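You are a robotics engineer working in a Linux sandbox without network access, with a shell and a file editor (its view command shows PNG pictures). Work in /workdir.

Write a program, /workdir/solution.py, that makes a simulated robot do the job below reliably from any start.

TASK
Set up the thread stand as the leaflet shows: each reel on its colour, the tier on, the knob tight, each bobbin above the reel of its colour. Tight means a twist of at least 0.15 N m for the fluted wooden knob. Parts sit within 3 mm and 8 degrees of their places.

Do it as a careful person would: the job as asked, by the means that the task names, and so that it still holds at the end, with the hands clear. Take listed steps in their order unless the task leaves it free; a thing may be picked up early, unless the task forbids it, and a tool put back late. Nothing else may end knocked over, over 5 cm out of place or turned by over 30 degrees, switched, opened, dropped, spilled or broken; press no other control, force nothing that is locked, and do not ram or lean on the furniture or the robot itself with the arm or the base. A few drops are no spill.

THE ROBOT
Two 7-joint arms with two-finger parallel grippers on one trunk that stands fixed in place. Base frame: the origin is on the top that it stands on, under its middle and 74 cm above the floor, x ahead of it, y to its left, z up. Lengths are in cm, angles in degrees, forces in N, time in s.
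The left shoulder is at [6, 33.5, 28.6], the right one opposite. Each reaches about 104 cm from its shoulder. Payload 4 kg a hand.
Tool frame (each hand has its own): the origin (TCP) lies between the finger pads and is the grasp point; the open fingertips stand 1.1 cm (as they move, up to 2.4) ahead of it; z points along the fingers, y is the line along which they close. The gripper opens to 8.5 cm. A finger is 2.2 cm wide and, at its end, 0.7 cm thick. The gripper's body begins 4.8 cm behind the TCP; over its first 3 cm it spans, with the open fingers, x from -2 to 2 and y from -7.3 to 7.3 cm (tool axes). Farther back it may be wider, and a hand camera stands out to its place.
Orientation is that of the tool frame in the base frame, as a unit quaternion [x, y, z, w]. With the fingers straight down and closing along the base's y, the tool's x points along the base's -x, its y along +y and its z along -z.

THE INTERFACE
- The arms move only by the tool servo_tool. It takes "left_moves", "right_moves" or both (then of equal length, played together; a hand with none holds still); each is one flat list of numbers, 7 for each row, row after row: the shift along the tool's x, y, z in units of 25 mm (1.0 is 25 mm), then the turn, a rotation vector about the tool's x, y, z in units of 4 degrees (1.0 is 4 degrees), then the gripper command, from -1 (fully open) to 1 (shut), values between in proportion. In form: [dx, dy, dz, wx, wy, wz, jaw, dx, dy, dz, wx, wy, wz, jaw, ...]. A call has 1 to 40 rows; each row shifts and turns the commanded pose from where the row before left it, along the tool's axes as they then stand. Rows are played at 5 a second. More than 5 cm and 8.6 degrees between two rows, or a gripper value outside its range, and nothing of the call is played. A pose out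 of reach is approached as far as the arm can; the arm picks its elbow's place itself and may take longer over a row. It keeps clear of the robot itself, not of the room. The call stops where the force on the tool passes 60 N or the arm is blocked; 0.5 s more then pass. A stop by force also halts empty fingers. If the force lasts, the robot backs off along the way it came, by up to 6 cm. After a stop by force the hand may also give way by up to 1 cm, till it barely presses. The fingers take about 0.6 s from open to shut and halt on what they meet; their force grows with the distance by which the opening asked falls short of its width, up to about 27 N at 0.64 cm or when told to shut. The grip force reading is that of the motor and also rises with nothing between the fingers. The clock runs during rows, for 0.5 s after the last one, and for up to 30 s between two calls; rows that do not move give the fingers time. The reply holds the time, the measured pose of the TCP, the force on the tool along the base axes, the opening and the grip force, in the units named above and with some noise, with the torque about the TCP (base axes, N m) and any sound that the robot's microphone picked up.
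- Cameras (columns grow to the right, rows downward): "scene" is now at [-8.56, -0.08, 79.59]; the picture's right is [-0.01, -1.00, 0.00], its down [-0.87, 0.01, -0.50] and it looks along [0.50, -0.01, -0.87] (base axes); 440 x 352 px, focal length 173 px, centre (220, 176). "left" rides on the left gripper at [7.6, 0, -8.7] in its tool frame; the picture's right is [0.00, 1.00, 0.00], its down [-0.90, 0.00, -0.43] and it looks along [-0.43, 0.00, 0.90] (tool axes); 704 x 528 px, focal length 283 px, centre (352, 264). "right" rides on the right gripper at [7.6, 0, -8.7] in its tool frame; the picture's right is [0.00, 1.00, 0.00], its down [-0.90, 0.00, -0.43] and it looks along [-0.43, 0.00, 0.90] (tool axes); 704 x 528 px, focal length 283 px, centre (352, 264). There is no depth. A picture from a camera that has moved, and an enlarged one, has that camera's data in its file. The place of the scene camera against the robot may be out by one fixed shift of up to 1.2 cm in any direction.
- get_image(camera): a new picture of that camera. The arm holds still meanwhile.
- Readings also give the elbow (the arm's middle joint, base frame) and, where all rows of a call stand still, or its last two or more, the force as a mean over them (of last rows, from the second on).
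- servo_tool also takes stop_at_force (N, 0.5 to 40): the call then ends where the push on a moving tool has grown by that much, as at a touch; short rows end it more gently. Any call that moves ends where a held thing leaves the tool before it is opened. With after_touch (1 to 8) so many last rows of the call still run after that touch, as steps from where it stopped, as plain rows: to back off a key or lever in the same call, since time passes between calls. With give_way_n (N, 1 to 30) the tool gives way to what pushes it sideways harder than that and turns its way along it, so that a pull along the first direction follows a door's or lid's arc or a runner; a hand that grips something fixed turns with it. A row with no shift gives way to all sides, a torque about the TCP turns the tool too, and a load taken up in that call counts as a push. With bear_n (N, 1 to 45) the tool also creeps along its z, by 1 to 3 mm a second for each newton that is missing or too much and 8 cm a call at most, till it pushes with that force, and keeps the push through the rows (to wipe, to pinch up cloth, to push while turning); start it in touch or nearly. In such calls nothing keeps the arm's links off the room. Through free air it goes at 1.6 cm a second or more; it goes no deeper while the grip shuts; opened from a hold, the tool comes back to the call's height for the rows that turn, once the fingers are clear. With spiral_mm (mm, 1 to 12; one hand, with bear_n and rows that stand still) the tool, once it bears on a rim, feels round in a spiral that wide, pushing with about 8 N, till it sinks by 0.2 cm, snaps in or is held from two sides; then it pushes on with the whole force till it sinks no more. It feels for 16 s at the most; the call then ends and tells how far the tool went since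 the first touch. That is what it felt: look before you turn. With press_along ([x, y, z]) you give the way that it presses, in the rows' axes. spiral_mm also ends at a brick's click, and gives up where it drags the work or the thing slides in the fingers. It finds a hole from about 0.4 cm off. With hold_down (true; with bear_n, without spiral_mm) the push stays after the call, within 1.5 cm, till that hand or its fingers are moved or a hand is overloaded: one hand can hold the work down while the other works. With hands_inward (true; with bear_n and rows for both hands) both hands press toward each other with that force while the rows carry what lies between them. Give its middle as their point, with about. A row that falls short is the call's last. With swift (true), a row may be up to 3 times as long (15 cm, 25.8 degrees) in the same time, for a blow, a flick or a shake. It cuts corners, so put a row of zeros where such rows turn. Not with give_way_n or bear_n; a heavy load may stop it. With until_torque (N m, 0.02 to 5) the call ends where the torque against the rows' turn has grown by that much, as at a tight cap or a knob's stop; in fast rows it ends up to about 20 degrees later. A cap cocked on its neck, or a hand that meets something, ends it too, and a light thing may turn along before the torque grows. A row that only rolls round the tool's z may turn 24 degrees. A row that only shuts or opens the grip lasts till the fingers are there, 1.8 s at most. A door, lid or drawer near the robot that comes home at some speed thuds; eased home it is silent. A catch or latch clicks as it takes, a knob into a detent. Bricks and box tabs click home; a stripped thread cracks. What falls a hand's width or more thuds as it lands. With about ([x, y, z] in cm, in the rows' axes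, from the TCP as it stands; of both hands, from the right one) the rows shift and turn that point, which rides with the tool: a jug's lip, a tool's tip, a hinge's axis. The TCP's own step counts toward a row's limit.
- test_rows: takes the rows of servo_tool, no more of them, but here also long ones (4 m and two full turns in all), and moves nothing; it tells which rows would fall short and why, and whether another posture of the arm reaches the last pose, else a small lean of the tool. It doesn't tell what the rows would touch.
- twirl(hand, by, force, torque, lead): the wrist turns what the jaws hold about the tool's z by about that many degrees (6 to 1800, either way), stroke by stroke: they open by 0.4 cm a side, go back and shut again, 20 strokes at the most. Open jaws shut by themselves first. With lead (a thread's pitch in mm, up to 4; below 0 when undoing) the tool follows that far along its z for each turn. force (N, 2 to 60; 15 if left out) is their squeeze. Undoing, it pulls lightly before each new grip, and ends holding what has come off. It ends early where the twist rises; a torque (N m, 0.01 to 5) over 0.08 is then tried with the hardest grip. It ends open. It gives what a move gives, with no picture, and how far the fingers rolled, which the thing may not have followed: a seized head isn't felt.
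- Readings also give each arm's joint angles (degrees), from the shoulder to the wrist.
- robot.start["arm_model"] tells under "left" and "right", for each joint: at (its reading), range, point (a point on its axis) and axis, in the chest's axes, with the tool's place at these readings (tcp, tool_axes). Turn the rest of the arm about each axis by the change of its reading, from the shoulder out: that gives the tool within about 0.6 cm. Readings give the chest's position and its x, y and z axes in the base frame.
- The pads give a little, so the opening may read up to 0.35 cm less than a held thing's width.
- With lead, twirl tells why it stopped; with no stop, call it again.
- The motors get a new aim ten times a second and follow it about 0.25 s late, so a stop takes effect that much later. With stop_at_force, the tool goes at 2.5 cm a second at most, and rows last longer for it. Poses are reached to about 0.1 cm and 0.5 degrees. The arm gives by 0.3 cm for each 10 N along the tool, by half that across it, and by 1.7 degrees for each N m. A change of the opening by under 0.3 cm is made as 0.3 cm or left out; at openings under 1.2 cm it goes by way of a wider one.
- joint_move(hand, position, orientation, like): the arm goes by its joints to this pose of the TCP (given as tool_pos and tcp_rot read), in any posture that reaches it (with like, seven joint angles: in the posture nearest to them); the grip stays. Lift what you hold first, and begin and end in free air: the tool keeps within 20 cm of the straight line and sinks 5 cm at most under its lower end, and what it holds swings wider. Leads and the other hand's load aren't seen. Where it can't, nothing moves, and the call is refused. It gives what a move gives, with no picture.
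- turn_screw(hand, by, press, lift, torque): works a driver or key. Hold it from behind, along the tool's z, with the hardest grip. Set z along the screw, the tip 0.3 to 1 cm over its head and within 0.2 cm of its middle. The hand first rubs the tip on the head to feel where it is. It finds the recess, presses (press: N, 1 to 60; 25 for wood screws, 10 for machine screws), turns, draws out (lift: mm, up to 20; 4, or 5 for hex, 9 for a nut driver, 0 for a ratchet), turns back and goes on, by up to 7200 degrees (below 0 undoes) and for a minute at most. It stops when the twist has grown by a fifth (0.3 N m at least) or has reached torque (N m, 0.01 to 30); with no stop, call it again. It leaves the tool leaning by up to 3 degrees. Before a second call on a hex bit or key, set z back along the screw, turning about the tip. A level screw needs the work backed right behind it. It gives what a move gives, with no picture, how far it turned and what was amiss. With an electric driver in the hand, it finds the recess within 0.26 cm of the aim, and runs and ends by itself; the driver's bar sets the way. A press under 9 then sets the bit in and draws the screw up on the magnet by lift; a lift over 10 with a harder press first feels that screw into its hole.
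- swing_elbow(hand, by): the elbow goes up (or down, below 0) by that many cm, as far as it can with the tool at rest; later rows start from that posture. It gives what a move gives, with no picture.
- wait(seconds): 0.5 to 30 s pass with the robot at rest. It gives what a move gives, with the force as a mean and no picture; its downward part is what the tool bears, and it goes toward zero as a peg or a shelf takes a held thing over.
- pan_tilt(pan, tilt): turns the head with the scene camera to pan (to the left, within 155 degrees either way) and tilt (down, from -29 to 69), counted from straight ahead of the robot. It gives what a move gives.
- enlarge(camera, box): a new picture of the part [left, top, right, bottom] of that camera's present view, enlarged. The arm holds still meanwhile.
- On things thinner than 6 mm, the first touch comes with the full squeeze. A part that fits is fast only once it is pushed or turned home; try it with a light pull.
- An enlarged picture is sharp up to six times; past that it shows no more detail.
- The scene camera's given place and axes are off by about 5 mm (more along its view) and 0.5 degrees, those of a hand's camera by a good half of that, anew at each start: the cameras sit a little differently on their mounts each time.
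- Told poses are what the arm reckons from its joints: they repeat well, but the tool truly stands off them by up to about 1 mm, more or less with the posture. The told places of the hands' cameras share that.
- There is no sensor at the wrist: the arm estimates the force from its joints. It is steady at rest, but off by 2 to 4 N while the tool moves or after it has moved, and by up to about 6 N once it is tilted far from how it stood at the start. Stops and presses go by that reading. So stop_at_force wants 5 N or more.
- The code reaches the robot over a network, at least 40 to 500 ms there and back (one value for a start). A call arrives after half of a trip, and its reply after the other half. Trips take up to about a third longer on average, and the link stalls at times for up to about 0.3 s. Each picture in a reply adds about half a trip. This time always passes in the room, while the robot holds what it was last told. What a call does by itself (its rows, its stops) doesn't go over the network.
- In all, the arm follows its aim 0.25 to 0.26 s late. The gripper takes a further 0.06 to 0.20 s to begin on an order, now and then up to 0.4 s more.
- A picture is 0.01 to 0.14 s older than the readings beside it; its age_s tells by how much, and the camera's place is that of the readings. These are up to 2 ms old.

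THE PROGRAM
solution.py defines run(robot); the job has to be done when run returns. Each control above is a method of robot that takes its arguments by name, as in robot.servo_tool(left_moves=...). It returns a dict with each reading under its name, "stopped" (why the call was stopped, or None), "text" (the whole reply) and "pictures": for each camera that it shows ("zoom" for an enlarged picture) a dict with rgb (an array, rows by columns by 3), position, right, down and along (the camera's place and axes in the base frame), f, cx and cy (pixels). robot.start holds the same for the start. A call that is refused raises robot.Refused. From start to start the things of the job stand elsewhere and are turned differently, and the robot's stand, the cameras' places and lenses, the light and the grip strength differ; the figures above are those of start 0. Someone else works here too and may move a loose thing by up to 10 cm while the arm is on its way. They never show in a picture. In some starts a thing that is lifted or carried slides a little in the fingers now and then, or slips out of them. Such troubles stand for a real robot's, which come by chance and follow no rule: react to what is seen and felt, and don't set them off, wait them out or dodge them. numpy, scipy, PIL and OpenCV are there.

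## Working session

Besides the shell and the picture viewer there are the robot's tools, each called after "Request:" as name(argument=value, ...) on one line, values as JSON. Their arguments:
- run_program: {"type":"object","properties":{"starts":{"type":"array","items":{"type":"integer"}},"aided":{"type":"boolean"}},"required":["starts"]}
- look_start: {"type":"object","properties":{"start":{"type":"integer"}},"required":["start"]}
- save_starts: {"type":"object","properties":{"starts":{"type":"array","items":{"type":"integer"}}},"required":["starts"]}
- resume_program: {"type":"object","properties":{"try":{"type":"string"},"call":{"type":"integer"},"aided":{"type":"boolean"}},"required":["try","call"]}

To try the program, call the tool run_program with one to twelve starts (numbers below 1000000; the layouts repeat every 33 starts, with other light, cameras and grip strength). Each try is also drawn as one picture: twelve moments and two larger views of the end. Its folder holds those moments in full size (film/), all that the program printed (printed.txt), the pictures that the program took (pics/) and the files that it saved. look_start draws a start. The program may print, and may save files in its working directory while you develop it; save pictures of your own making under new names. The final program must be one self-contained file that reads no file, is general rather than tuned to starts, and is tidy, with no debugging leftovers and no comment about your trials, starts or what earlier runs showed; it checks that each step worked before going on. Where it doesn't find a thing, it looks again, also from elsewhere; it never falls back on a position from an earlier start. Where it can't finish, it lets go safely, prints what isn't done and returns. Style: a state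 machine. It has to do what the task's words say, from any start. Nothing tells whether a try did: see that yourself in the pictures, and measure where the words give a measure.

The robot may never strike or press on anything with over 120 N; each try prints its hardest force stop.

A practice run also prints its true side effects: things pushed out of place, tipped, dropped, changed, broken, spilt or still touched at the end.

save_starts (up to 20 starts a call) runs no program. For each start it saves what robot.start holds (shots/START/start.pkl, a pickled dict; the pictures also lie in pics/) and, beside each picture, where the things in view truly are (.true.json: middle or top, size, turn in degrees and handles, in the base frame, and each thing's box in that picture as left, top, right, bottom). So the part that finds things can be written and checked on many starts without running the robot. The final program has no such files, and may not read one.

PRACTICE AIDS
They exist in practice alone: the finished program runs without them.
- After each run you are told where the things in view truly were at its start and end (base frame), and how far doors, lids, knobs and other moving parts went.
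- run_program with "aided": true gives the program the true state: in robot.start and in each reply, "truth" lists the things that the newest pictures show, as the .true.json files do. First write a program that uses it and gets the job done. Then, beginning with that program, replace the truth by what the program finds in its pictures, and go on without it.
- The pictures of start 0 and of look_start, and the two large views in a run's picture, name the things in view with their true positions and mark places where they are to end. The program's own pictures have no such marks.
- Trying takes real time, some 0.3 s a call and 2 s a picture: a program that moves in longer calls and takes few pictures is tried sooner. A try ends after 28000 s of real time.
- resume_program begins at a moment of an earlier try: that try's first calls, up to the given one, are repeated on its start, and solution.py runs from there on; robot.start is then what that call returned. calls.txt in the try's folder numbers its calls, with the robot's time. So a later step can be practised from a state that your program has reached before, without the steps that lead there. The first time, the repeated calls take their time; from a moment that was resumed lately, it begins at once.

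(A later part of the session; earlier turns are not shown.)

View /workdir/v/scenes0.png

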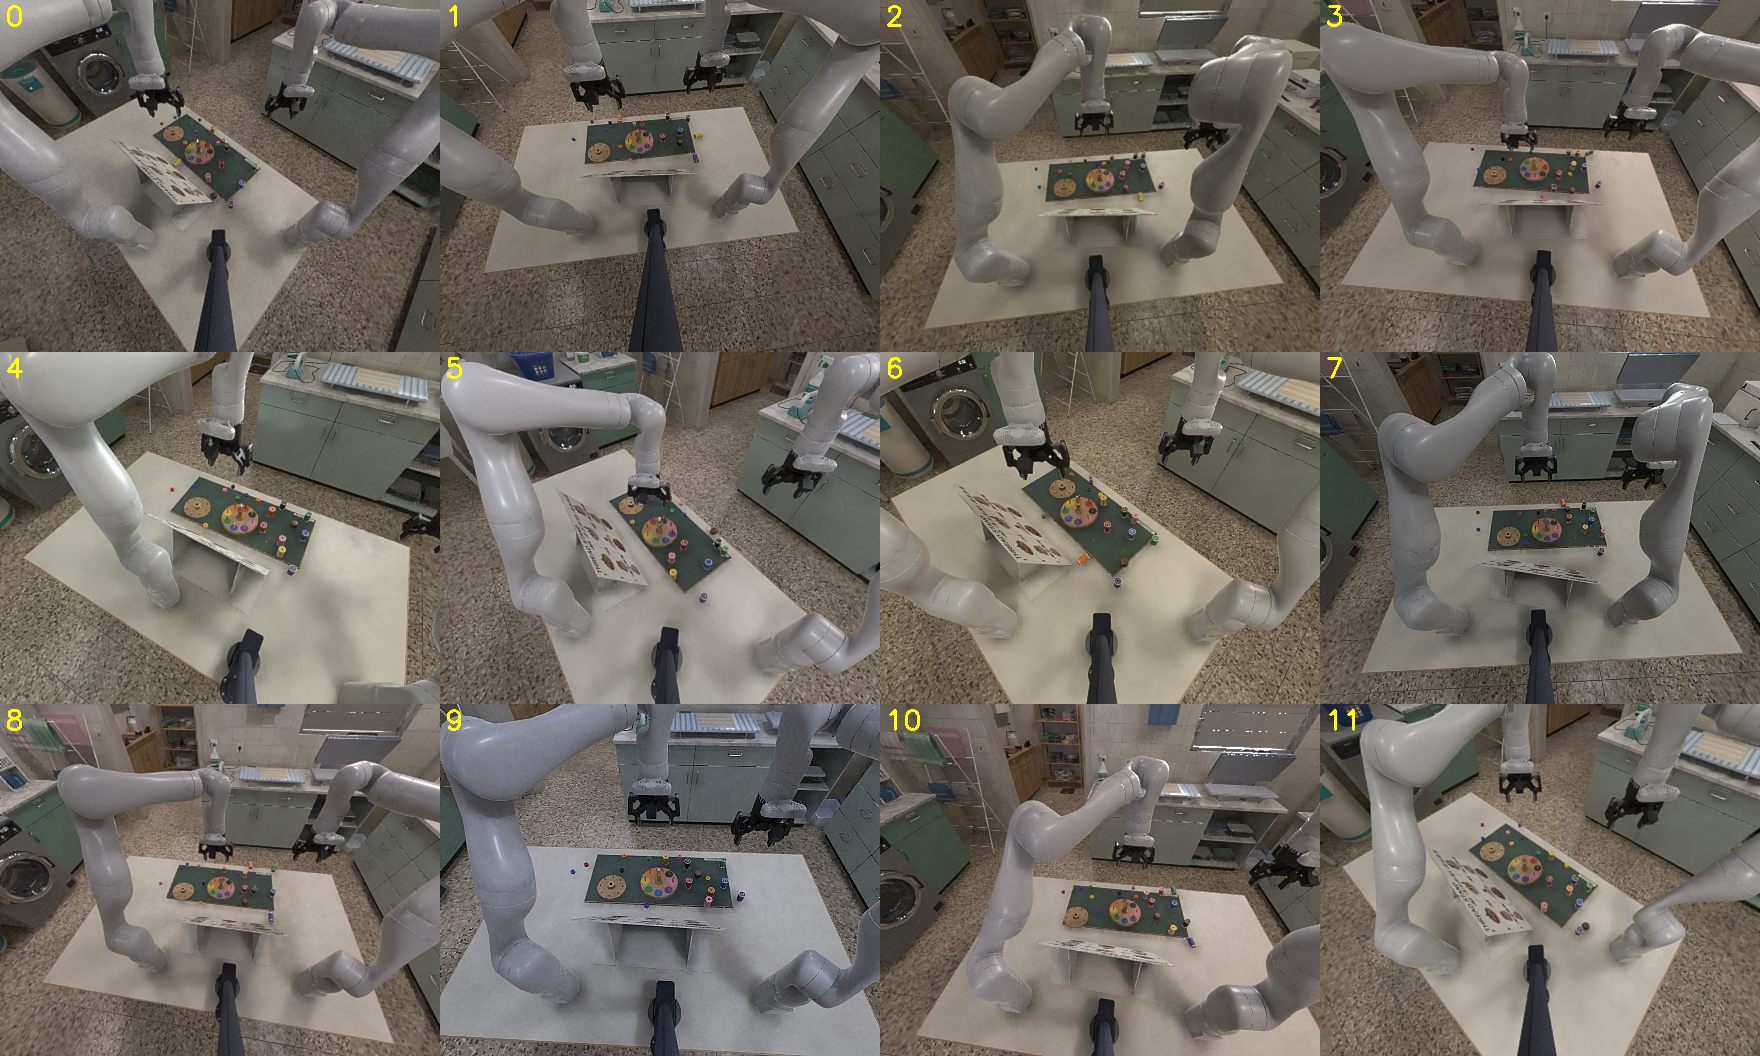

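View /workdir/v/scenes1.png

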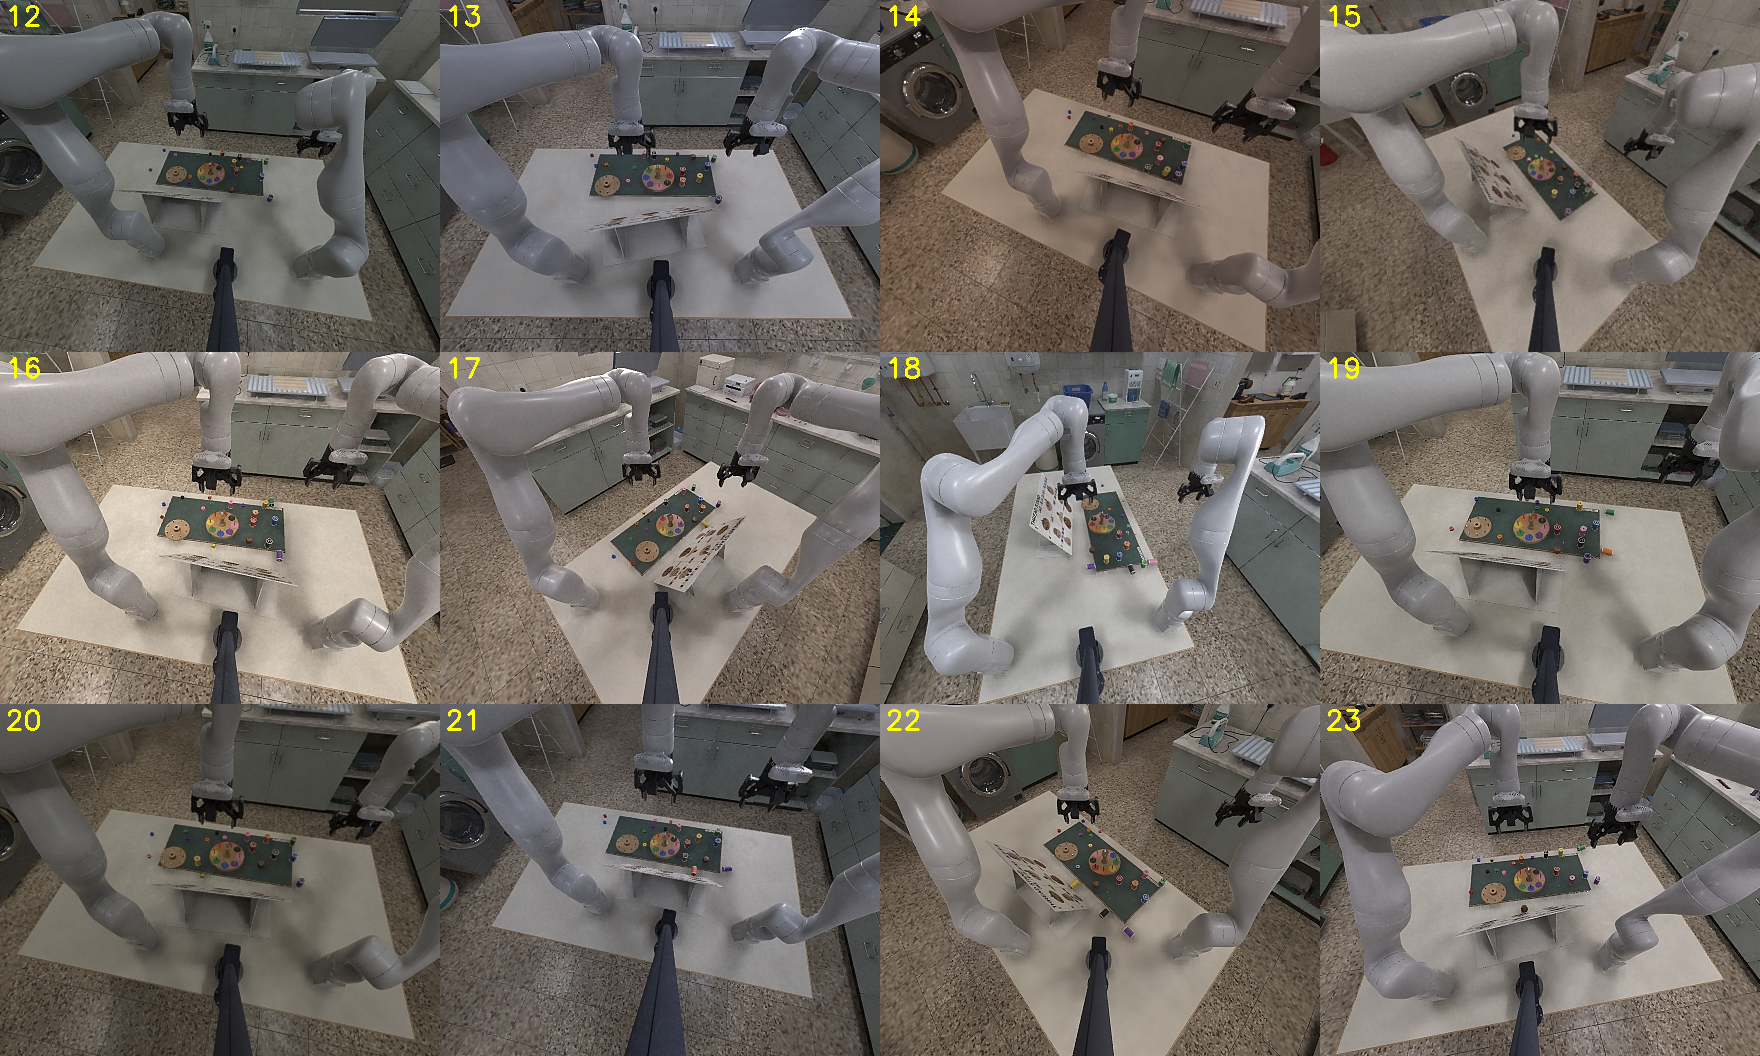

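View /workdir/v/scenes2.png

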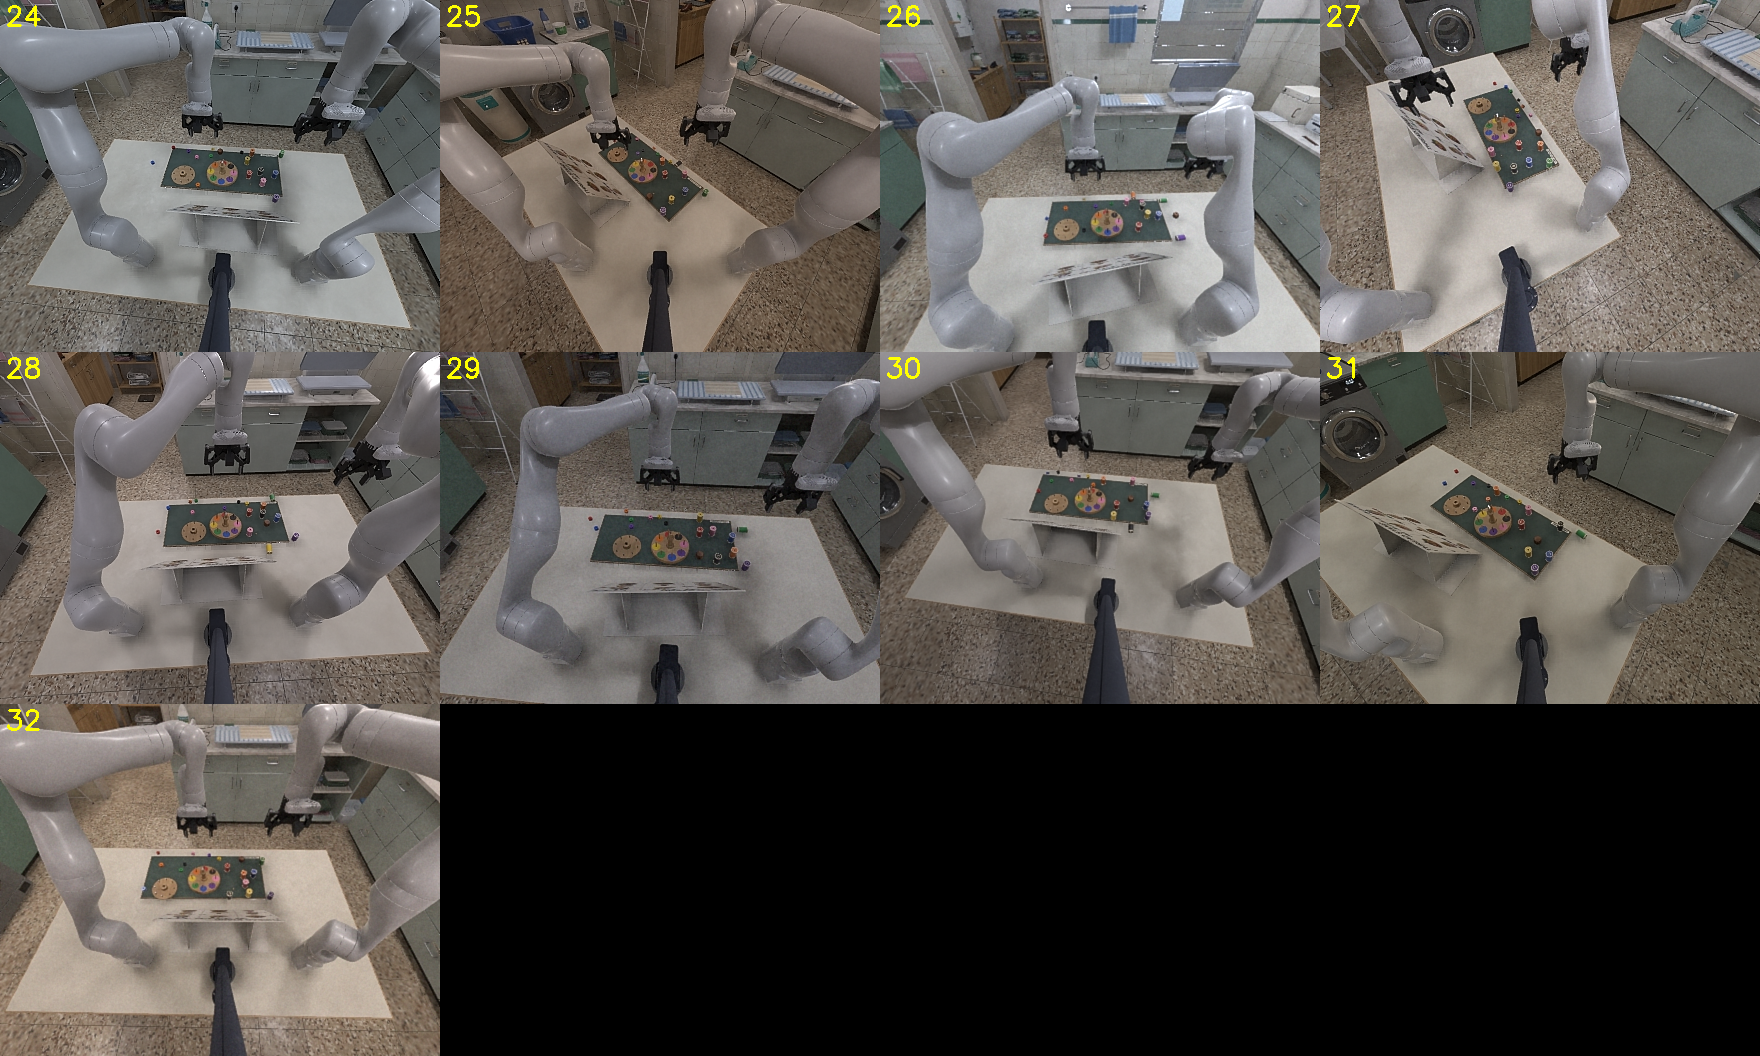

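```bash
cd /workdir; mkdir -p dev; cat > dev/base.py <<'E'
import numpy as np, cv2, pickle, time
from scipy.spatial.transform import Rotation as Rot

def pose(r,h):
    return np.array(r[h+'_tool_pos'],float), Rot.from_quat(r[h+'_tcp_rot']).as_matrix()
def down(yaw):
    return Rot.from_euler('z',yaw,degrees=True).as_matrix()@np.diag([-1.,1,-1])
def rows_to(p0,R0,p1,R1,jaw,step=3.0,turn=8.0):
    rv=Rot.from_matrix(R0.T@R1).as_rotvec()
    n=int(max(1,np.ceil(np.linalg.norm(p1-p0)/step),np.ceil(np.degrees(np.linalg.norm(rv))/turn)))
    out=[];R=R0
    for i in range(n):
        out.append(list(R.T@(p1-p0)/n/2.5)+list(np.degrees(rv)/n/4)+[jaw])
        R=R@Rot.from_rotvec(rv/n).as_matrix()
    return out
class B:
    def __init__(s,robot): s.robot=robot; s.r=robot.start; s.jaw={'left':-1,'right':-1}
    def go(s,h,p,R,jaw=None,**k):
        if jaw is not None: s.jaw[h]=jaw
        p0,R0=pose(s.r,h)
        rows=rows_to(p0,R0,np.array(p,float),R,s.jaw[h],k.pop('step',3.0))
        for i in range(0,len(rows),40):
            s.r=s.robot.servo_tool(**{h+'_moves':[float(x) for r in rows[i:i+40] for x in r]},**k)
        p2,R2=pose(s.r,h)
        print('go',h,np.round(p,2),'err',np.round(p2-p,2),np.round(np.degrees(Rot.from_matrix(R.T@R2).as_rotvec()),2),s.r['stopped'],s.r['time_s'],list(s.r.get('pictures',{})),s.r[h+'_joint angles'])
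        return s.r
def look_R(cam_pos,target,up):
    z=np.array(target,float)-cam_pos; z/=np.linalg.norm(z)
    d=-np.array(up,float); d-=z*(d@z); d/=np.linalg.norm(d)
    r=np.cross(d,z)
    C=np.array([r,d,z]).T
    Ct=np.array([[0,1,0],[-0.9026,0,-0.4305],[-0.4305,0,0.9026]]).T
    R=C@Ct.T
    u,_,v=np.linalg.svd(R);R=u@v
    return cam_pos-R@np.array([7.6,0,-8.7]),R
E
cat dev/base.py > solution.py; cat >> solution.py <<'E'
def run(robot):
    b=B(robot)
    print(robot.start.keys())
    print([ (t['name'],t['centre']) for t in robot.start.get('truth',[])] if isinstance(robot.start.get('truth'),list) else robot.start.get('truth'))
    r=robot.get_image(camera='left'); print(r['text']); print(r.keys())
    for box in ([352,0,704,264],[200,0,450,190],[430,100,660,272],[280,60,480,210]):
        r=robot.enlarge(camera='left',box=box); print(r['text']); print({k:(v if k!='rgb' else v.shape) for k,v in r['pictures']['zoom'].items()})
    b.go('right',[45,-40,35],down(0))
    p,R=look_R(np.array([52,8,38.]),[35,25,15],[0,0,1])
    print(p,R)
    p,R=look_R(np.array([52,8,38.]),[35,25,15],[0,0,-1])
    print(p,R)
    r=b.go('left',[52,10,36],down(-45)@Rot.from_euler('y',35,degrees=True).as_matrix())
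    print(r['text'])
    r=robot.get_image(camera='left')
    r=b.go('left',[52,8,36],down(-45)@Rot.from_euler('y',55,degrees=True).as_matrix())
    r=robot.get_image(camera='left')
    for box in ([0,0,352,264],[352,0,704,264],[176,0,528,264],[176,132,528,396]):
        r=robot.enlarge(camera='left',box=box)
E
```

```text
(no output)
```

Request:
run_program(starts=[0], aided=true)

```text
start 0: the program ran to its end; ended at 6 s after 14 calls; force stops 0; side effects: none; picture: runs/004_start0/film.png
truly, at the start (base frame, cm): thread stand base middle [51.8, 10.5, 6.8], turned 45.0 degrees; bobbin tier middle [66.7, 26.9, 2.4], turned -133.0 degrees; red cotton reel middle [42.9, -1.9, 3.3], turned 45.0 degrees; red wound bobbin middle [76.2, 35.8, 0.6], turned 47.0 degrees; orange cotton reel middle [67.7, 3.2, 3.3], turned -23.0 degrees; orange wound bobbin middle [59.0, 19.1, 1.7], turned 87.0 degrees; yellow cotton reel middle [45.4, 22.3, 1.3], turned -130.0 degrees; yellow wound bobbin middle [61.0, -3.2, 1.7], turned 153.0 degrees; green cotton reel middle [40.8, -19.0, 3.3], turned 149.0 degrees; green wound bobbin middle [74.4, 16.2, 1.7], turned 147.0 degrees; blue cotton reel middle [30.5, -11.6, 3.3], turned 36.0 degrees; blue wound bobbin middle [81.8, 28.0, 0.6], turned -18.0 degrees; purple cotton reel middle [20.6, -5.9, 2.2], turned -24.0 degrees; purple wound bobbin middle [68.1, 13.5, 1.7], turned -106.0 degrees; pink cotton reel middle [34.7, 5.0, 3.3], turned 101.0 degrees; pink wound bobbin middle [59.0, -0.2, 1.7], turned -136.0 degrees
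truly, at the end (base frame, cm): thread stand base middle [51.8, 10.5, 6.8], turned 45.0 degrees; bobbin tier middle [66.7, 26.9, 2.4], turned -133.0 degrees; red cotton reel middle [42.9, -1.9, 3.3], turned 45.0 degrees; red wound bobbin middle [76.2, 35.8, 0.6], turned 47.0 degrees; orange cotton reel middle [67.7, 3.2, 3.3], turned -23.0 degrees; orange wound bobbin middle [59.0, 19.1, 1.7], turned 87.0 degrees; yellow cotton reel middle [45.4, 22.3, 1.3], turned -130.0 degrees; yellow wound bobbin middle [61.0, -3.2, 1.7], turned 153.0 degrees; green cotton reel middle [40.8, -19.0, 3.3], turned 149.0 degrees; green wound bobbin middle [74.4, 16.2, 1.7], turned 147.0 degrees; blue cotton reel middle [30.5, -11.6, 3.3], turned 36.0 degrees; blue wound bobbin middle [81.8, 28.0, 0.6], turned -18.0 degrees; purple cotton reel middle [20.6, -5.9, 2.2], turned -24.0 degrees; purple wound bobbin middle [68.1, 13.5, 1.7], turned -106.0 degrees; pink cotton reel middle [34.7, 5.0, 3.3], turned 101.0 degrees; pink wound bobbin middle [59.0, -0.2, 1.7], turned -136.0 degrees
.    ,  1.    ,  0.0017]), 'down': array([ 9.033e-01, -6.000e-04,  4.290e-01]), 'along': array([ 0.429 ,  0.0015, -0.9033]), 'f': 786.8, 'cx': 427.0, 'cy': 733.6, 'age_s': 0.037, 'rgb': (528, 704, 3)}
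3.06 times; it has an f, cx and cy of its own
{'position': array([34.53, 18.47, 45.73]), 'right': array([-0.    ,  1.    ,  0.0017]), 'down': array([ 9.033e-01, -6.000e-04,  4.291e-01]), 'along': array([ 0.4291,  0.0015, -0.9032]), 'f': 866.6, 'cx': -238.7, 'cy': 502.7, 'age_s': 0.02, 'rgb': (528, 704, 3)}
3.52 times; it has an f, cx and cy of its own
{'position': array([34.53, 18.46, 45.73]), 'right': array([-0.    ,  1.    ,  0.0016]), 'down': array([ 9.032e-01, -6.000e-04,  4.292e-01]), 'along': array([ 0.4292,  0.0014, -0.9032]), 'f': 996.6, 'cx': 253.4, 'cy': 718.1, 'age_s': 0.036, 'rgb': (528, 704, 3)}
go right [ 45 -40  35] err [-0.04  0.02  0.07] [-0.23 -0.11  0.  ] None 2.5 [] [-58.6, 27.4, -76.3, 84.0, 26.4, 88.9, 163.5]
[47.83840714 12.16159286 28.0595629 ] [[-2.21234646e-01  7.07106781e-01 -6.71606456e-01]
 [ 2.21234646e-01  7.07106781e-01  6.71606456e-01]
 [ 9.49794958e-01 -8.48269011e-17 -3.12873037e-01]]
[44.79373093 15.20626907 32.56038861] [[ 6.61155519e-01 -7.07106781e-01 -2.50745647e-01]
 [-6.61155519e-01 -7.07106781e-01  2.50745647e-01]
 [-3.54607895e-01  2.89505459e-16 -9.35015102e-01]]
go left [52 10 36] err [-4.15  3.39  0.27] [  5.53 -13.64 -17.68] None 4.4 [] [21.8, 38.8, -13.6, 45.3, 10.2, 117.6, 175.3]
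time_s: 4.4
left_tool_pos: [47.85, 13.39, 36.27]
left_tcp_rot: [0.223, 0.958, 0.07, -0.168]
left_force: [0.1, 1.8, -0.5]
left_torque: [-0.05, 0.02, 0.2]
left_gripper_width: 8.51
left_finger_force: 0.1
left_joint angles: [21.8, 38.8, -13.6, 45.3, 10.2, 117.6, 175.3]
left_elbow: [30.6, 23.81, 61.5]
left hand out of reach, approached as far as the arm can: row 5 (row 5: joint 6, 7 at its end (1 is at the shoulder); short by 0.5 cm and 2.0 degrees)
right_tool_pos: [45.0, -39.96, 35.07]
right_tcp_rot: [0.0, 1.0, 0.0, 0.0]
right_force: [1.6, -2.5, 0.1]
right_torque: [0.44, 0.2, -0.05]
right_gripper_width: 8.51
right_finger_force: 0.1
right_joint angles: [-58.3, 27.4, -76.1, 83.9, 26.5, 89.0, 163.3]
right_elbow: [14.99, -49.51, 66.2]
left joints allow a turn about the tool's z of: [0.0, -360.0]
chest position: [0.01, 0.0, 28.6]
chest axes: [[1.0, 0.0, 0.0], [0.0, 1.0, 0.0], [0.0, 0.0, 1.0]]
head pan, tilt: [-0.6, 60.0]
go left [52  8 36] err [-4.08  5.47  0.26] [  8.62 -33.46 -16.65] None 5.4 [] [21.7, 38.8, -13.7, 45.4, 10.4, 117.5, 175.3]
```

```bash
cd /workdir; ls runs/004_start0 runs/004_start0/pics runs/004_start0/film; head -c 3000 runs/004_start0/printed.txt; cat runs/004_start0/calls.txt | cut -c1-200
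```

```text
runs/004_start0:
calls.txt
film
film.png
pics
printed.txt
solution.py

runs/004_start0/film:
00_0s.png
01_0s.png
02_0s.png
03_5s.png
04_5s.png
05_5s.png
06_5s.png
07_5s.png
08_5s.png
09_6s.png
10_6s.png
11_6s.png

runs/004_start0/pics:
000_left.json
000_left.png
000_right.json
000_right.png
000_scene.json
000_scene.png
001_left.json
001_left.png
002_zoom.json
002_zoom.png
003_zoom.json
003_zoom.png
004_zoom.json
004_zoom.png
005_zoom.json
005_zoom.png
008_left.json
008_left.png
011_left.json
011_left.png
012_zoom.json
012_zoom.png
013_zoom.json
013_zoom.png
014_zoom.json
014_zoom.png
015_zoom.json
015_zoom.png
dict_keys(['stopped', 'text', 'time_s', 'left_tool_pos', 'left_tcp_rot', 'left_force', 'left_torque', 'left_gripper_width', 'left_finger_force', 'left_joint angles', 'left_elbow', 'right_tool_pos', 'right_tcp_rot', 'right_force', 'right_torque', 'right_gripper_width', 'right_finger_force', 'right_joint angles', 'right_elbow', 'chest position', 'chest axes', 'head pan, tilt', 'truth', 'pictures', 'arm_model'])
[('thread stand base', [51.8, 10.5, 6.8]), ('bobbin tier', [66.7, 26.9, 2.4]), ('red cotton reel', [42.9, -1.9, 3.3]), ('red wound bobbin', [76.2, 35.8, 0.6]), ('orange cotton reel', [67.7, 3.2, 3.3]), ('orange wound bobbin', [59.0, 19.1, 1.7]), ('yellow cotton reel', [45.4, 22.3, 1.3]), ('yellow wound bobbin', [61.0, -3.2, 1.7]), ('green cotton reel', [40.8, -19.0, 3.3]), ('green wound bobbin', [74.4, 16.2, 1.7]), ('blue cotton reel', [30.5, -11.6, 3.3]), ('blue wound bobbin', [81.8, 28.0, 0.6]), ('purple cotton reel', [20.6, -5.9, 2.2]), ('purple wound bobbin', [68.1, 13.5, 1.7]), ('pink cotton reel', [34.7, 5.0, 3.3]), ('pink wound bobbin', [59.0, -0.2, 1.7])]
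taken
dict_keys(['stopped', 'text', 'taken', 'truth', 'pictures'])
2.00 times; it has an f, cx and cy of its own
{'position': array([34.52, 18.47, 45.72]), 'right': array([-0.    ,  1.    ,  0.0018]), 'down': array([ 9.033e-01, -7.000e-04,  4.289e-01]), 'along': array([ 0.4289,  0.0016, -0.9033]), 'f': 566.2, 'cx': 0.0, 'cy': 528.0, 'age_s': 0.031, 'rgb': (528, 704, 3)}
2.78 times; it has an f, cx and cy of its own
{'position': array([34.53, 18.47, 45.72]), 'right': array([-0.    ,  1.    ,  0.0017]), 'down': array([ 9.033e-01, -6.000e-04,  4.290e-01]), 'along': array([ 0.429 ,  0.0015, -0.9033]), 'f': 786.8, 'cx': 427.0, 'cy': 733.6, 'age_s': 0.037, 'rgb': (528, 704, 3)}
3.06 times; it has an f, cx and cy of its own
{'position': array([34.53, 18.47, 45.73]), 'right': array([-0.    ,  1.    ,  0.0017]), 'down': array([ 9.033e-01, -6.000e-04,  4.291e-01]), 'along': array([ 0.4291,  0.0015, -0.9032]), 'f': 866.6, 'cx': -238.7, 'cy': 502.7, 'age_s': 0.02, 'rgb': (528, 704, 3)}
3.52 times; it has an f, cx and cy of its own
{'position': array([34.53, 18.46, 45.73]), 'right': array([-0.    ,  1.    ,  0.0016]), 'down': array([ 9.032e-01, -6.000e-04,  4.292e-01]), 'along': array([ 0.4292,  0.0014, -0.9032]), 'f': 996.6, 'cx': 253.4, 'cy': 718.1, 'age_s': 0.036, 'rgb': (528, 704, 3)}
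go right [ 45 -40  35] err [-0.04  0.02  0.07] [-0.23 -0.11  0.  ] None 2.5 [] [-58.6, 27.4, -76.3, 84.0, 26.4, 88.9, 163.5]
[47.83840714 12.16159286 28.0595629 ] [[-2.21234646e-01  7.07106781e-01 -6.71606456e-01]
 [ 2.21234646e-01  7.07106781e-01  6.71606456e-01]
 [ 9.49794958e-01 -8.48269011e-17 -3.12873037e-01]]
[44.79373093 15.20626907 32.56038861] [[ 6.61155519e-01 -7.07106781e-01 -2.50745647e-01]
 [-6.61155519e-01 -7.07106781e-01  2.50745647e-01]
 [-3.54607895e-01  2.89505459e-16 -9.35015102e-01]]
go left [52 10 36] err [-4.15  3.39  0.27] [  5.53 -13.64 -17.68] None 4.4 [] [21.8, 38.8, -13.6, 45.3, 10.2,1 0.1 s get_image
2 0.2 s enlarge
3 0.4 s enlarge
4 0.5 s enlarge
5 0.7 s enlarge
6 2.5 s servo_tool
7 4.4 s servo_tool
8 4.5 s get_image
9 5.4 s servo_tool
10 5.5 s get_image
11 5.6 s enlarge
12 5.8 s enlarge
13 5.9 s enlarge
14 6.0 s enlarge
```

View /workdir/runs/004_start0/film.png

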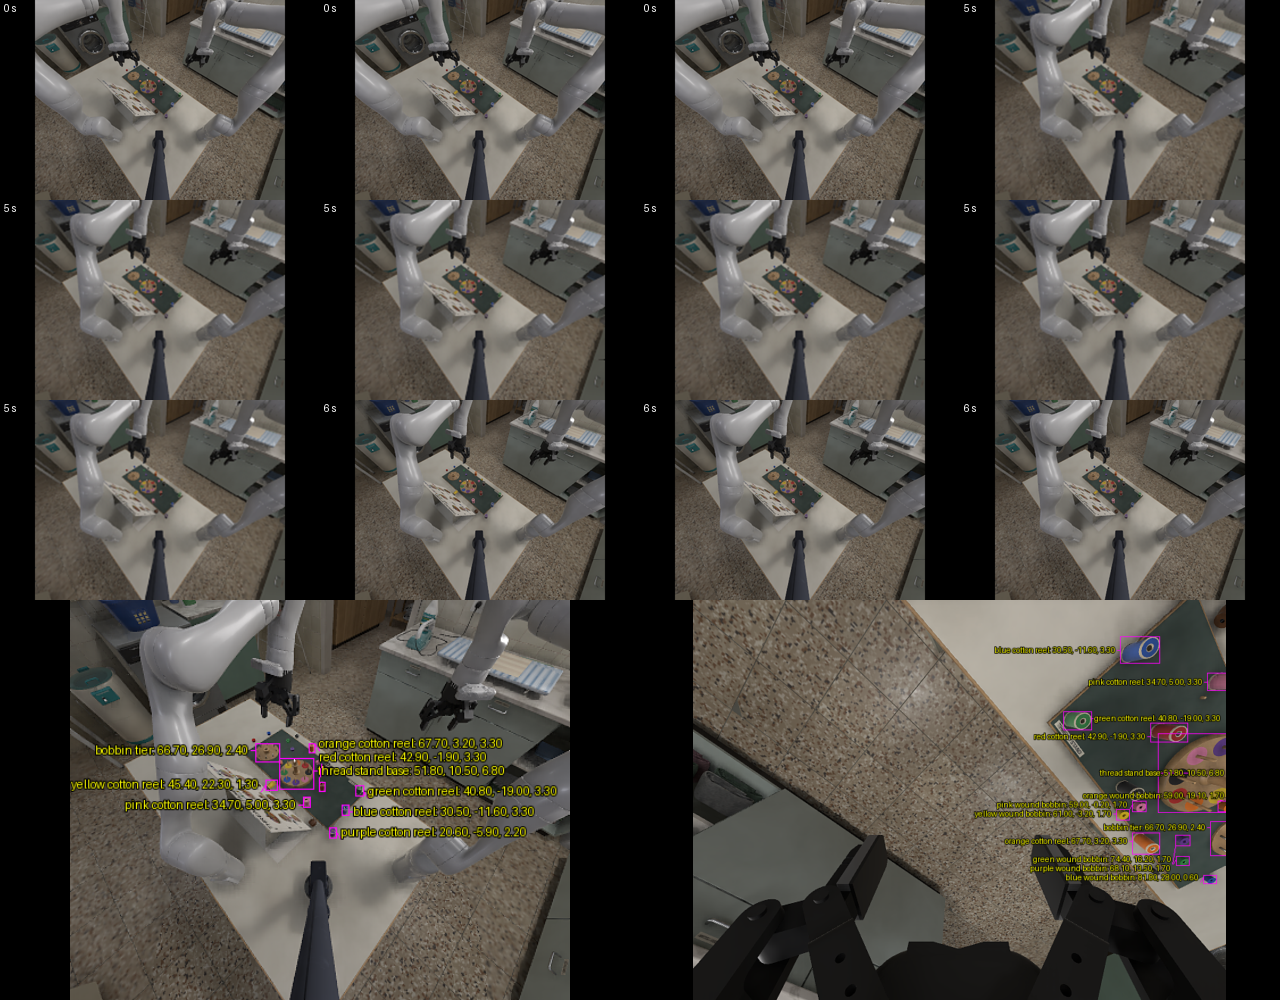

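View /workdir/runs/004_start0/pics/011_left.png

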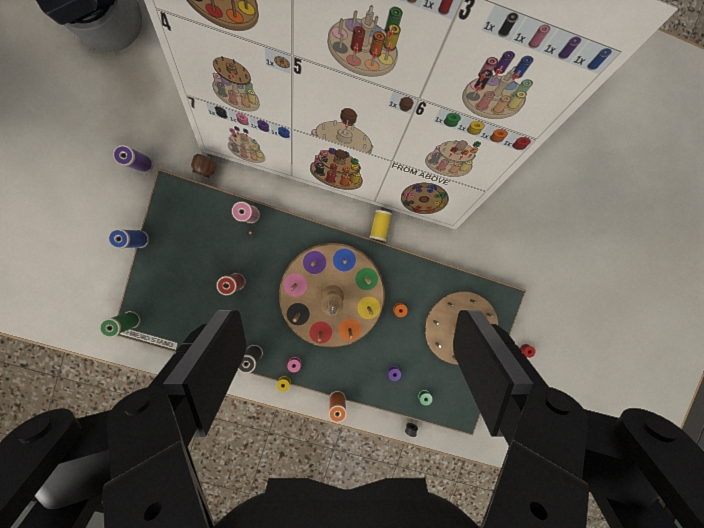

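```bash
cd /workdir; cat > dev/mont.py <<'E'
import sys,cv2,numpy as np
out=sys.argv[1]; cols=int(sys.argv[2]); sc=float(sys.argv[3]); fs=sys.argv[4:]
ims=[]
for f in fs:
    im=cv2.imread(f); im=cv2.resize(im,(int(704*sc),int(528*sc)),interpolation=cv2.INTER_AREA)
    cv2.putText(im,f.split('/')[-1][:-4],(3,14),0,0.45,(0,255,255),1); ims.append(im)
while len(ims)%cols: ims.append(ims[0]*0)
cv2.imwrite(out,np.vstack([np.hstack(ims[i:i+cols]) for i in range(0,len(ims),cols)]))
E
python3 dev/mont.py v/a.png 2 1 runs/004_start0/pics/{003,004,005,014}_zoom.png
```

```text
(no output)
```

View /workdir/v/a.png

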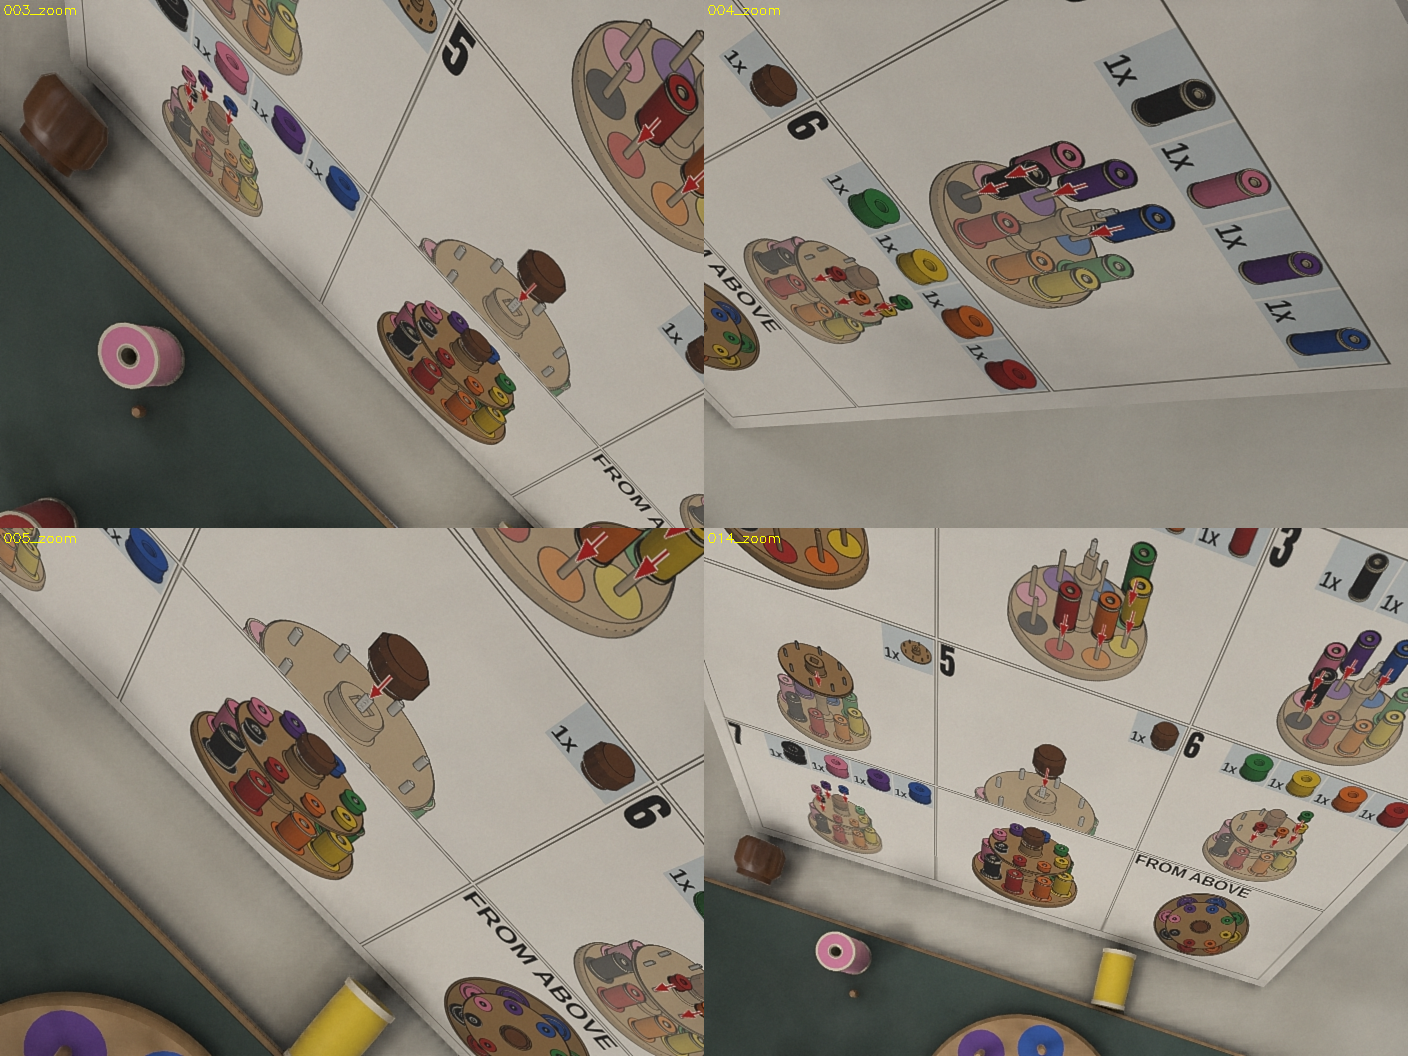

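```bash
cd /workdir; cat dev/base.py > solution.py; cat >> solution.py <<'E'
def proj(pic,P):
    d=np.array(P)-pic['position']; z=d@pic['along']
    return pic['cx']+pic['f']*(d@pic['right'])/z, pic['cy']+pic['f']*(d@pic['down'])/z, z
def run(robot):
    b=B(robot)
    def shots(h,pts):
        pic=robot.get_image(camera=h)['pictures'][h]
        for P,rad in pts:
            u,v,z=proj(pic,P); w=max(rad*pic['f']/z,44)
            box=[u-w*4/3,v-w,u+w*4/3,v+w]
            try: robot.enlarge(camera=h,box=[int(round(x)) for x in box])
            except robot.Refused as e: print('ref',e)
    b.go('right',[45,-45,35],down(0))
    b.go('left',[52,10.5,22],down(135))
    b.go('left',[52,10.5,17],down(135))
    shots('left',[([51.8,10.5,2],10),([51.8,10.5,11.5],1.5)])
    b.go('left',[52,10.5,17],down(45))
    shots('left',[([51.8,10.5,2],10),([51.8,10.5,11.5],1.5)])
    b.go('left',[66.7,26.9,17],down(45))
    b.go('left',[66.7,26.9,9],down(45))
    shots('left',[([66.7,26.9,2],7),([66.7,26.9,3],2)])
    b.go('left',[66.7,26.9,9],down(135))
    shots('left',[([66.7,26.9,2],7),([66.7,26.9,3],2)])
    b.go('left',[68.1,13.5,9],down(135))
    b.go('left',[68.1,13.5,7],down(135))
    shots('left',[([68.1,13.5,1.7],1.5),([67.7,3.2,3.3],3)])
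    b.go('left',[67.7,3.2,9],down(135))
    shots('left',[([67.7,3.2,3.3],3)])
    b.go('left',[67.7,3.2,20],down(135))
    b.go('left',[34,4,20],down(135))
    b.go('left',[34,4,12],down(135))
    shots('left',[([28.5,6,1.5],3),([36.5,4,1.5],3)])
    b.go('left',[34,4,20],down(135))
    b.go('left',[45,15,36],down(135))
    shots('left',[])
    b.go('left',[45,15,36],down(135)@Rot.from_euler('y',30,degrees=True).as_matrix())
    shots('left',[])
    b.go('left',[45,15,36],down(135)@Rot.from_euler('y',-20,degrees=True).as_matrix())
    shots('left',[])
E
```

```text
(no output)
```

Request:
run_program(starts=[0])

```text
start 0: the program ran to its end; ended at 37 s after 40 calls; force stops 0; side effects: none; picture: runs/005_start0/film.png
truly, at the start (base frame, cm): thread stand base middle [51.8, 10.5, 6.8], turned 45.0 degrees; bobbin tier middle [66.7, 26.9, 2.4], turned -133.0 degrees; red cotton reel middle [42.9, -1.9, 3.3], turned 45.0 degrees; red wound bobbin middle [76.2, 35.8, 0.6], turned 47.0 degrees; orange cotton reel middle [67.7, 3.2, 3.3], turned -23.0 degrees; orange wound bobbin middle [59.0, 19.1, 1.7], turned 87.0 degrees; yellow cotton reel middle [45.4, 22.3, 1.3], turned -130.0 degrees; yellow wound bobbin middle [61.0, -3.2, 1.7], turned 153.0 degrees; green cotton reel middle [40.8, -19.0, 3.3], turned 149.0 degrees; green wound bobbin middle [74.4, 16.2, 1.7], turned 147.0 degrees; blue cotton reel middle [30.5, -11.6, 3.3], turned 36.0 degrees; blue wound bobbin middle [81.8, 28.0, 0.6], turned -18.0 degrees; purple cotton reel middle [20.6, -5.9, 2.2], turned -24.0 degrees; purple wound bobbin middle [68.1, 13.5, 1.7], turned -106.0 degrees; pink cotton reel middle [34.7, 5.0, 3.3], turned 101.0 degrees; pink wound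 bobbin middle [59.0, -0.2, 1.7], turned -136.0 degrees
truly, at the end (base frame, cm): thread stand base middle [51.8, 10.5, 6.8], turned 45.0 degrees; bobbin tier middle [66.7, 26.9, 2.4], turned -133.0 degrees; red cotton reel middle [42.9, -1.9, 3.3], turned 45.0 degrees; red wound bobbin middle [76.2, 35.8, 0.6], turned 47.0 degrees; orange cotton reel middle [67.7, 3.2, 3.3], turned -23.0 degrees; orange wound bobbin middle [59.0, 19.1, 1.7], turned 87.0 degrees; yellow cotton reel middle [45.4, 22.3, 1.3], turned -130.0 degrees; yellow wound bobbin middle [61.0, -3.2, 1.7], turned 153.0 degrees; green cotton reel middle [40.8, -19.0, 3.3], turned 149.0 degrees; green wound bobbin middle [74.4, 16.2, 1.7], turned 147.0 degrees; blue cotton reel middle [30.5, -11.6, 3.3], turned 36.0 degrees; purple cotton reel middle [20.6, -5.9, 2.2], turned -24.0 degrees; purple wound bobbin middle [68.1, 13.5, 1.7], turned -106.0 degrees; pink cotton reel middle [34.7, 5.0, 3.3], turned 101.0 degrees; pink wound bobbin middle [59.0, -0.2, 1.7], turned -136.0 degrees; black cotton reel middle [54.4, -5.0, 3.3], turned -139.0 degrees
go right [ 45 -45  35] err [ 0.04 -0.06  0.01] [-0.23 -0.23  0.  ] None 2.0 [] [-64.1, 31.9, -80.2, 81.9, 31.2, 91.6, 166.6]
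go left [52.  10.5 22. ] err [-0.07 -0.01  0.01] [0.15 0.06 0.03] None 6.1 [] [23.3, 31.5, -4.5, 80.1, 2.7, 68.5, 16.9]
go left [52.  10.5 17. ] err [ 0.06  0.02 -0.01] [ 0.11 -0.04  0.03] None 7.1 [] [23.3, 34.7, -4.4, 84.5, 3.0, 61.0, 16.7]
go left [52.  10.5 17. ] err [ 0.03  0.02 -0.05] [0.23 0.34 0.08] None 10.5 [] [9.2, 37.7, -28.1, 84.1, 18.6, 62.7, 94.3]
go left [66.7 26.9 17. ] err [-0.06 -0.03  0.14] [-0.15  0.06 -0.03] None 13.1 [] [-5.5, 50.0, -26.4, 58.7, 20.6, 75.5, 117.4]
go left [66.7 26.9  9. ] err [ 0.04  0.01 -0.07] [-0.21 -0.09 -0.13] None 14.3 [] [-5.5, 54.9, -25.0, 64.7, 22.6, 65.0, 115.5]
go left [66.7 26.9  9. ] err [0.05 0.   0.1 ] [ 0.04  0.11 -0.33] None 17.8 [] [4.1, 52.0, -3.0, 65.4, 2.6, 62.5, 37.5]
go left [68.1 13.5  9. ] err [-0.17 -0.05 -0.02] [0.   0.   0.39] None 19.9 [] [16.4, 57.7, -2.7, 53.1, 2.4, 69.1, 26.7]
go left [68.1 13.5  7. ] err [0.05 0.04 0.15] [-0.02  0.26 -0.23] None 20.7 [] [16.2, 59.0, -2.6, 53.9, 2.3, 66.9, 26.4]
go left [67.7  3.2  9. ] err [-0.03  0.03 -0.19] [-0.09 -0.21  0.28] None 22.6 [] [25.0, 64.5, -2.2, 38.4, 2.0, 77.4, 18.9]
go left [67.7  3.2 20. ] err [-0.09  0.    0.06] [-0.15 -0.06 -0.23] None 24.5 [] [25.3, 62.0, -2.1, 23.1, 1.8, 94.9, 18.7]
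go left [34  4 20] err [-0.02  0.11 -0.2 ] [0.18 0.42 0.18] None 27.6 [] [40.7, 19.6, -6.8, 104.4, 3.0, 55.8, -3.6]
go left [34  4 12] err [ 0.04 -0.02  0.01] [ 0.02 -0.26  0.18] None 28.8 [] [42.7, 27.3, -4.4, 110.0, 3.0, 43.1, -3.6]
go left [34  4 20] err [0.   0.06 0.04] [ 0.04  0.11 -0.33] None 30.6 [] [41.9, 19.6, -5.1, 103.8, 2.1, 56.6, -3.2]
go left [45 15 36] err [ 0.07 -0.01 -0.06] [-0.02  0.26  0.18] None 32.9 [] [24.3, 15.9, -0.3, 78.0, 0.0, 85.8, 20.6]
go left [45 15 36] err [-0.03 -0.06  0.03] [ 0.15 -0.48  0.16] None 34.4 [] [15.7, -1.9, 1.4, 106.0, -18.6, 51.4, 39.3]
go left [45 15 36] err [ 0.08 -0.06 -0.02] [-0.34  0.2   0.07] None 36.7 [] [27.9, 30.9, -0.9, 58.3, 5.9, 109.8, 17.3]
```

```bash
cd /workdir; ls runs/005_start0/pics/*.png | xargs -n1 basename | tr '\n' ' '; P=runs/005_start0/pics; python3 dev/mont.py v/a.png 2 1 $(ls $P/*_zoom.png | head -4);  python3 dev/mont.py v/b.png 2 1 $(ls $P/*_zoom.png | tail -n +5 | head -4); python3 dev/mont.py v/c.png 2 1 $(ls $P/*_zoom.png | tail -n +9)
```

```text
000_left.png 000_right.png 000_scene.png 005_left.png 006_zoom.png 007_zoom.png 009_left.png 010_zoom.png 011_zoom.png 015_left.png 016_zoom.png 017_zoom.png 019_left.png 020_zoom.png 021_zoom.png 025_left.png 026_zoom.png 027_zoom.png 029_left.png 030_zoom.png 035_left.png 036_zoom.png 037_zoom.png 041_left.png 043_left.png 045_left.png 
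```

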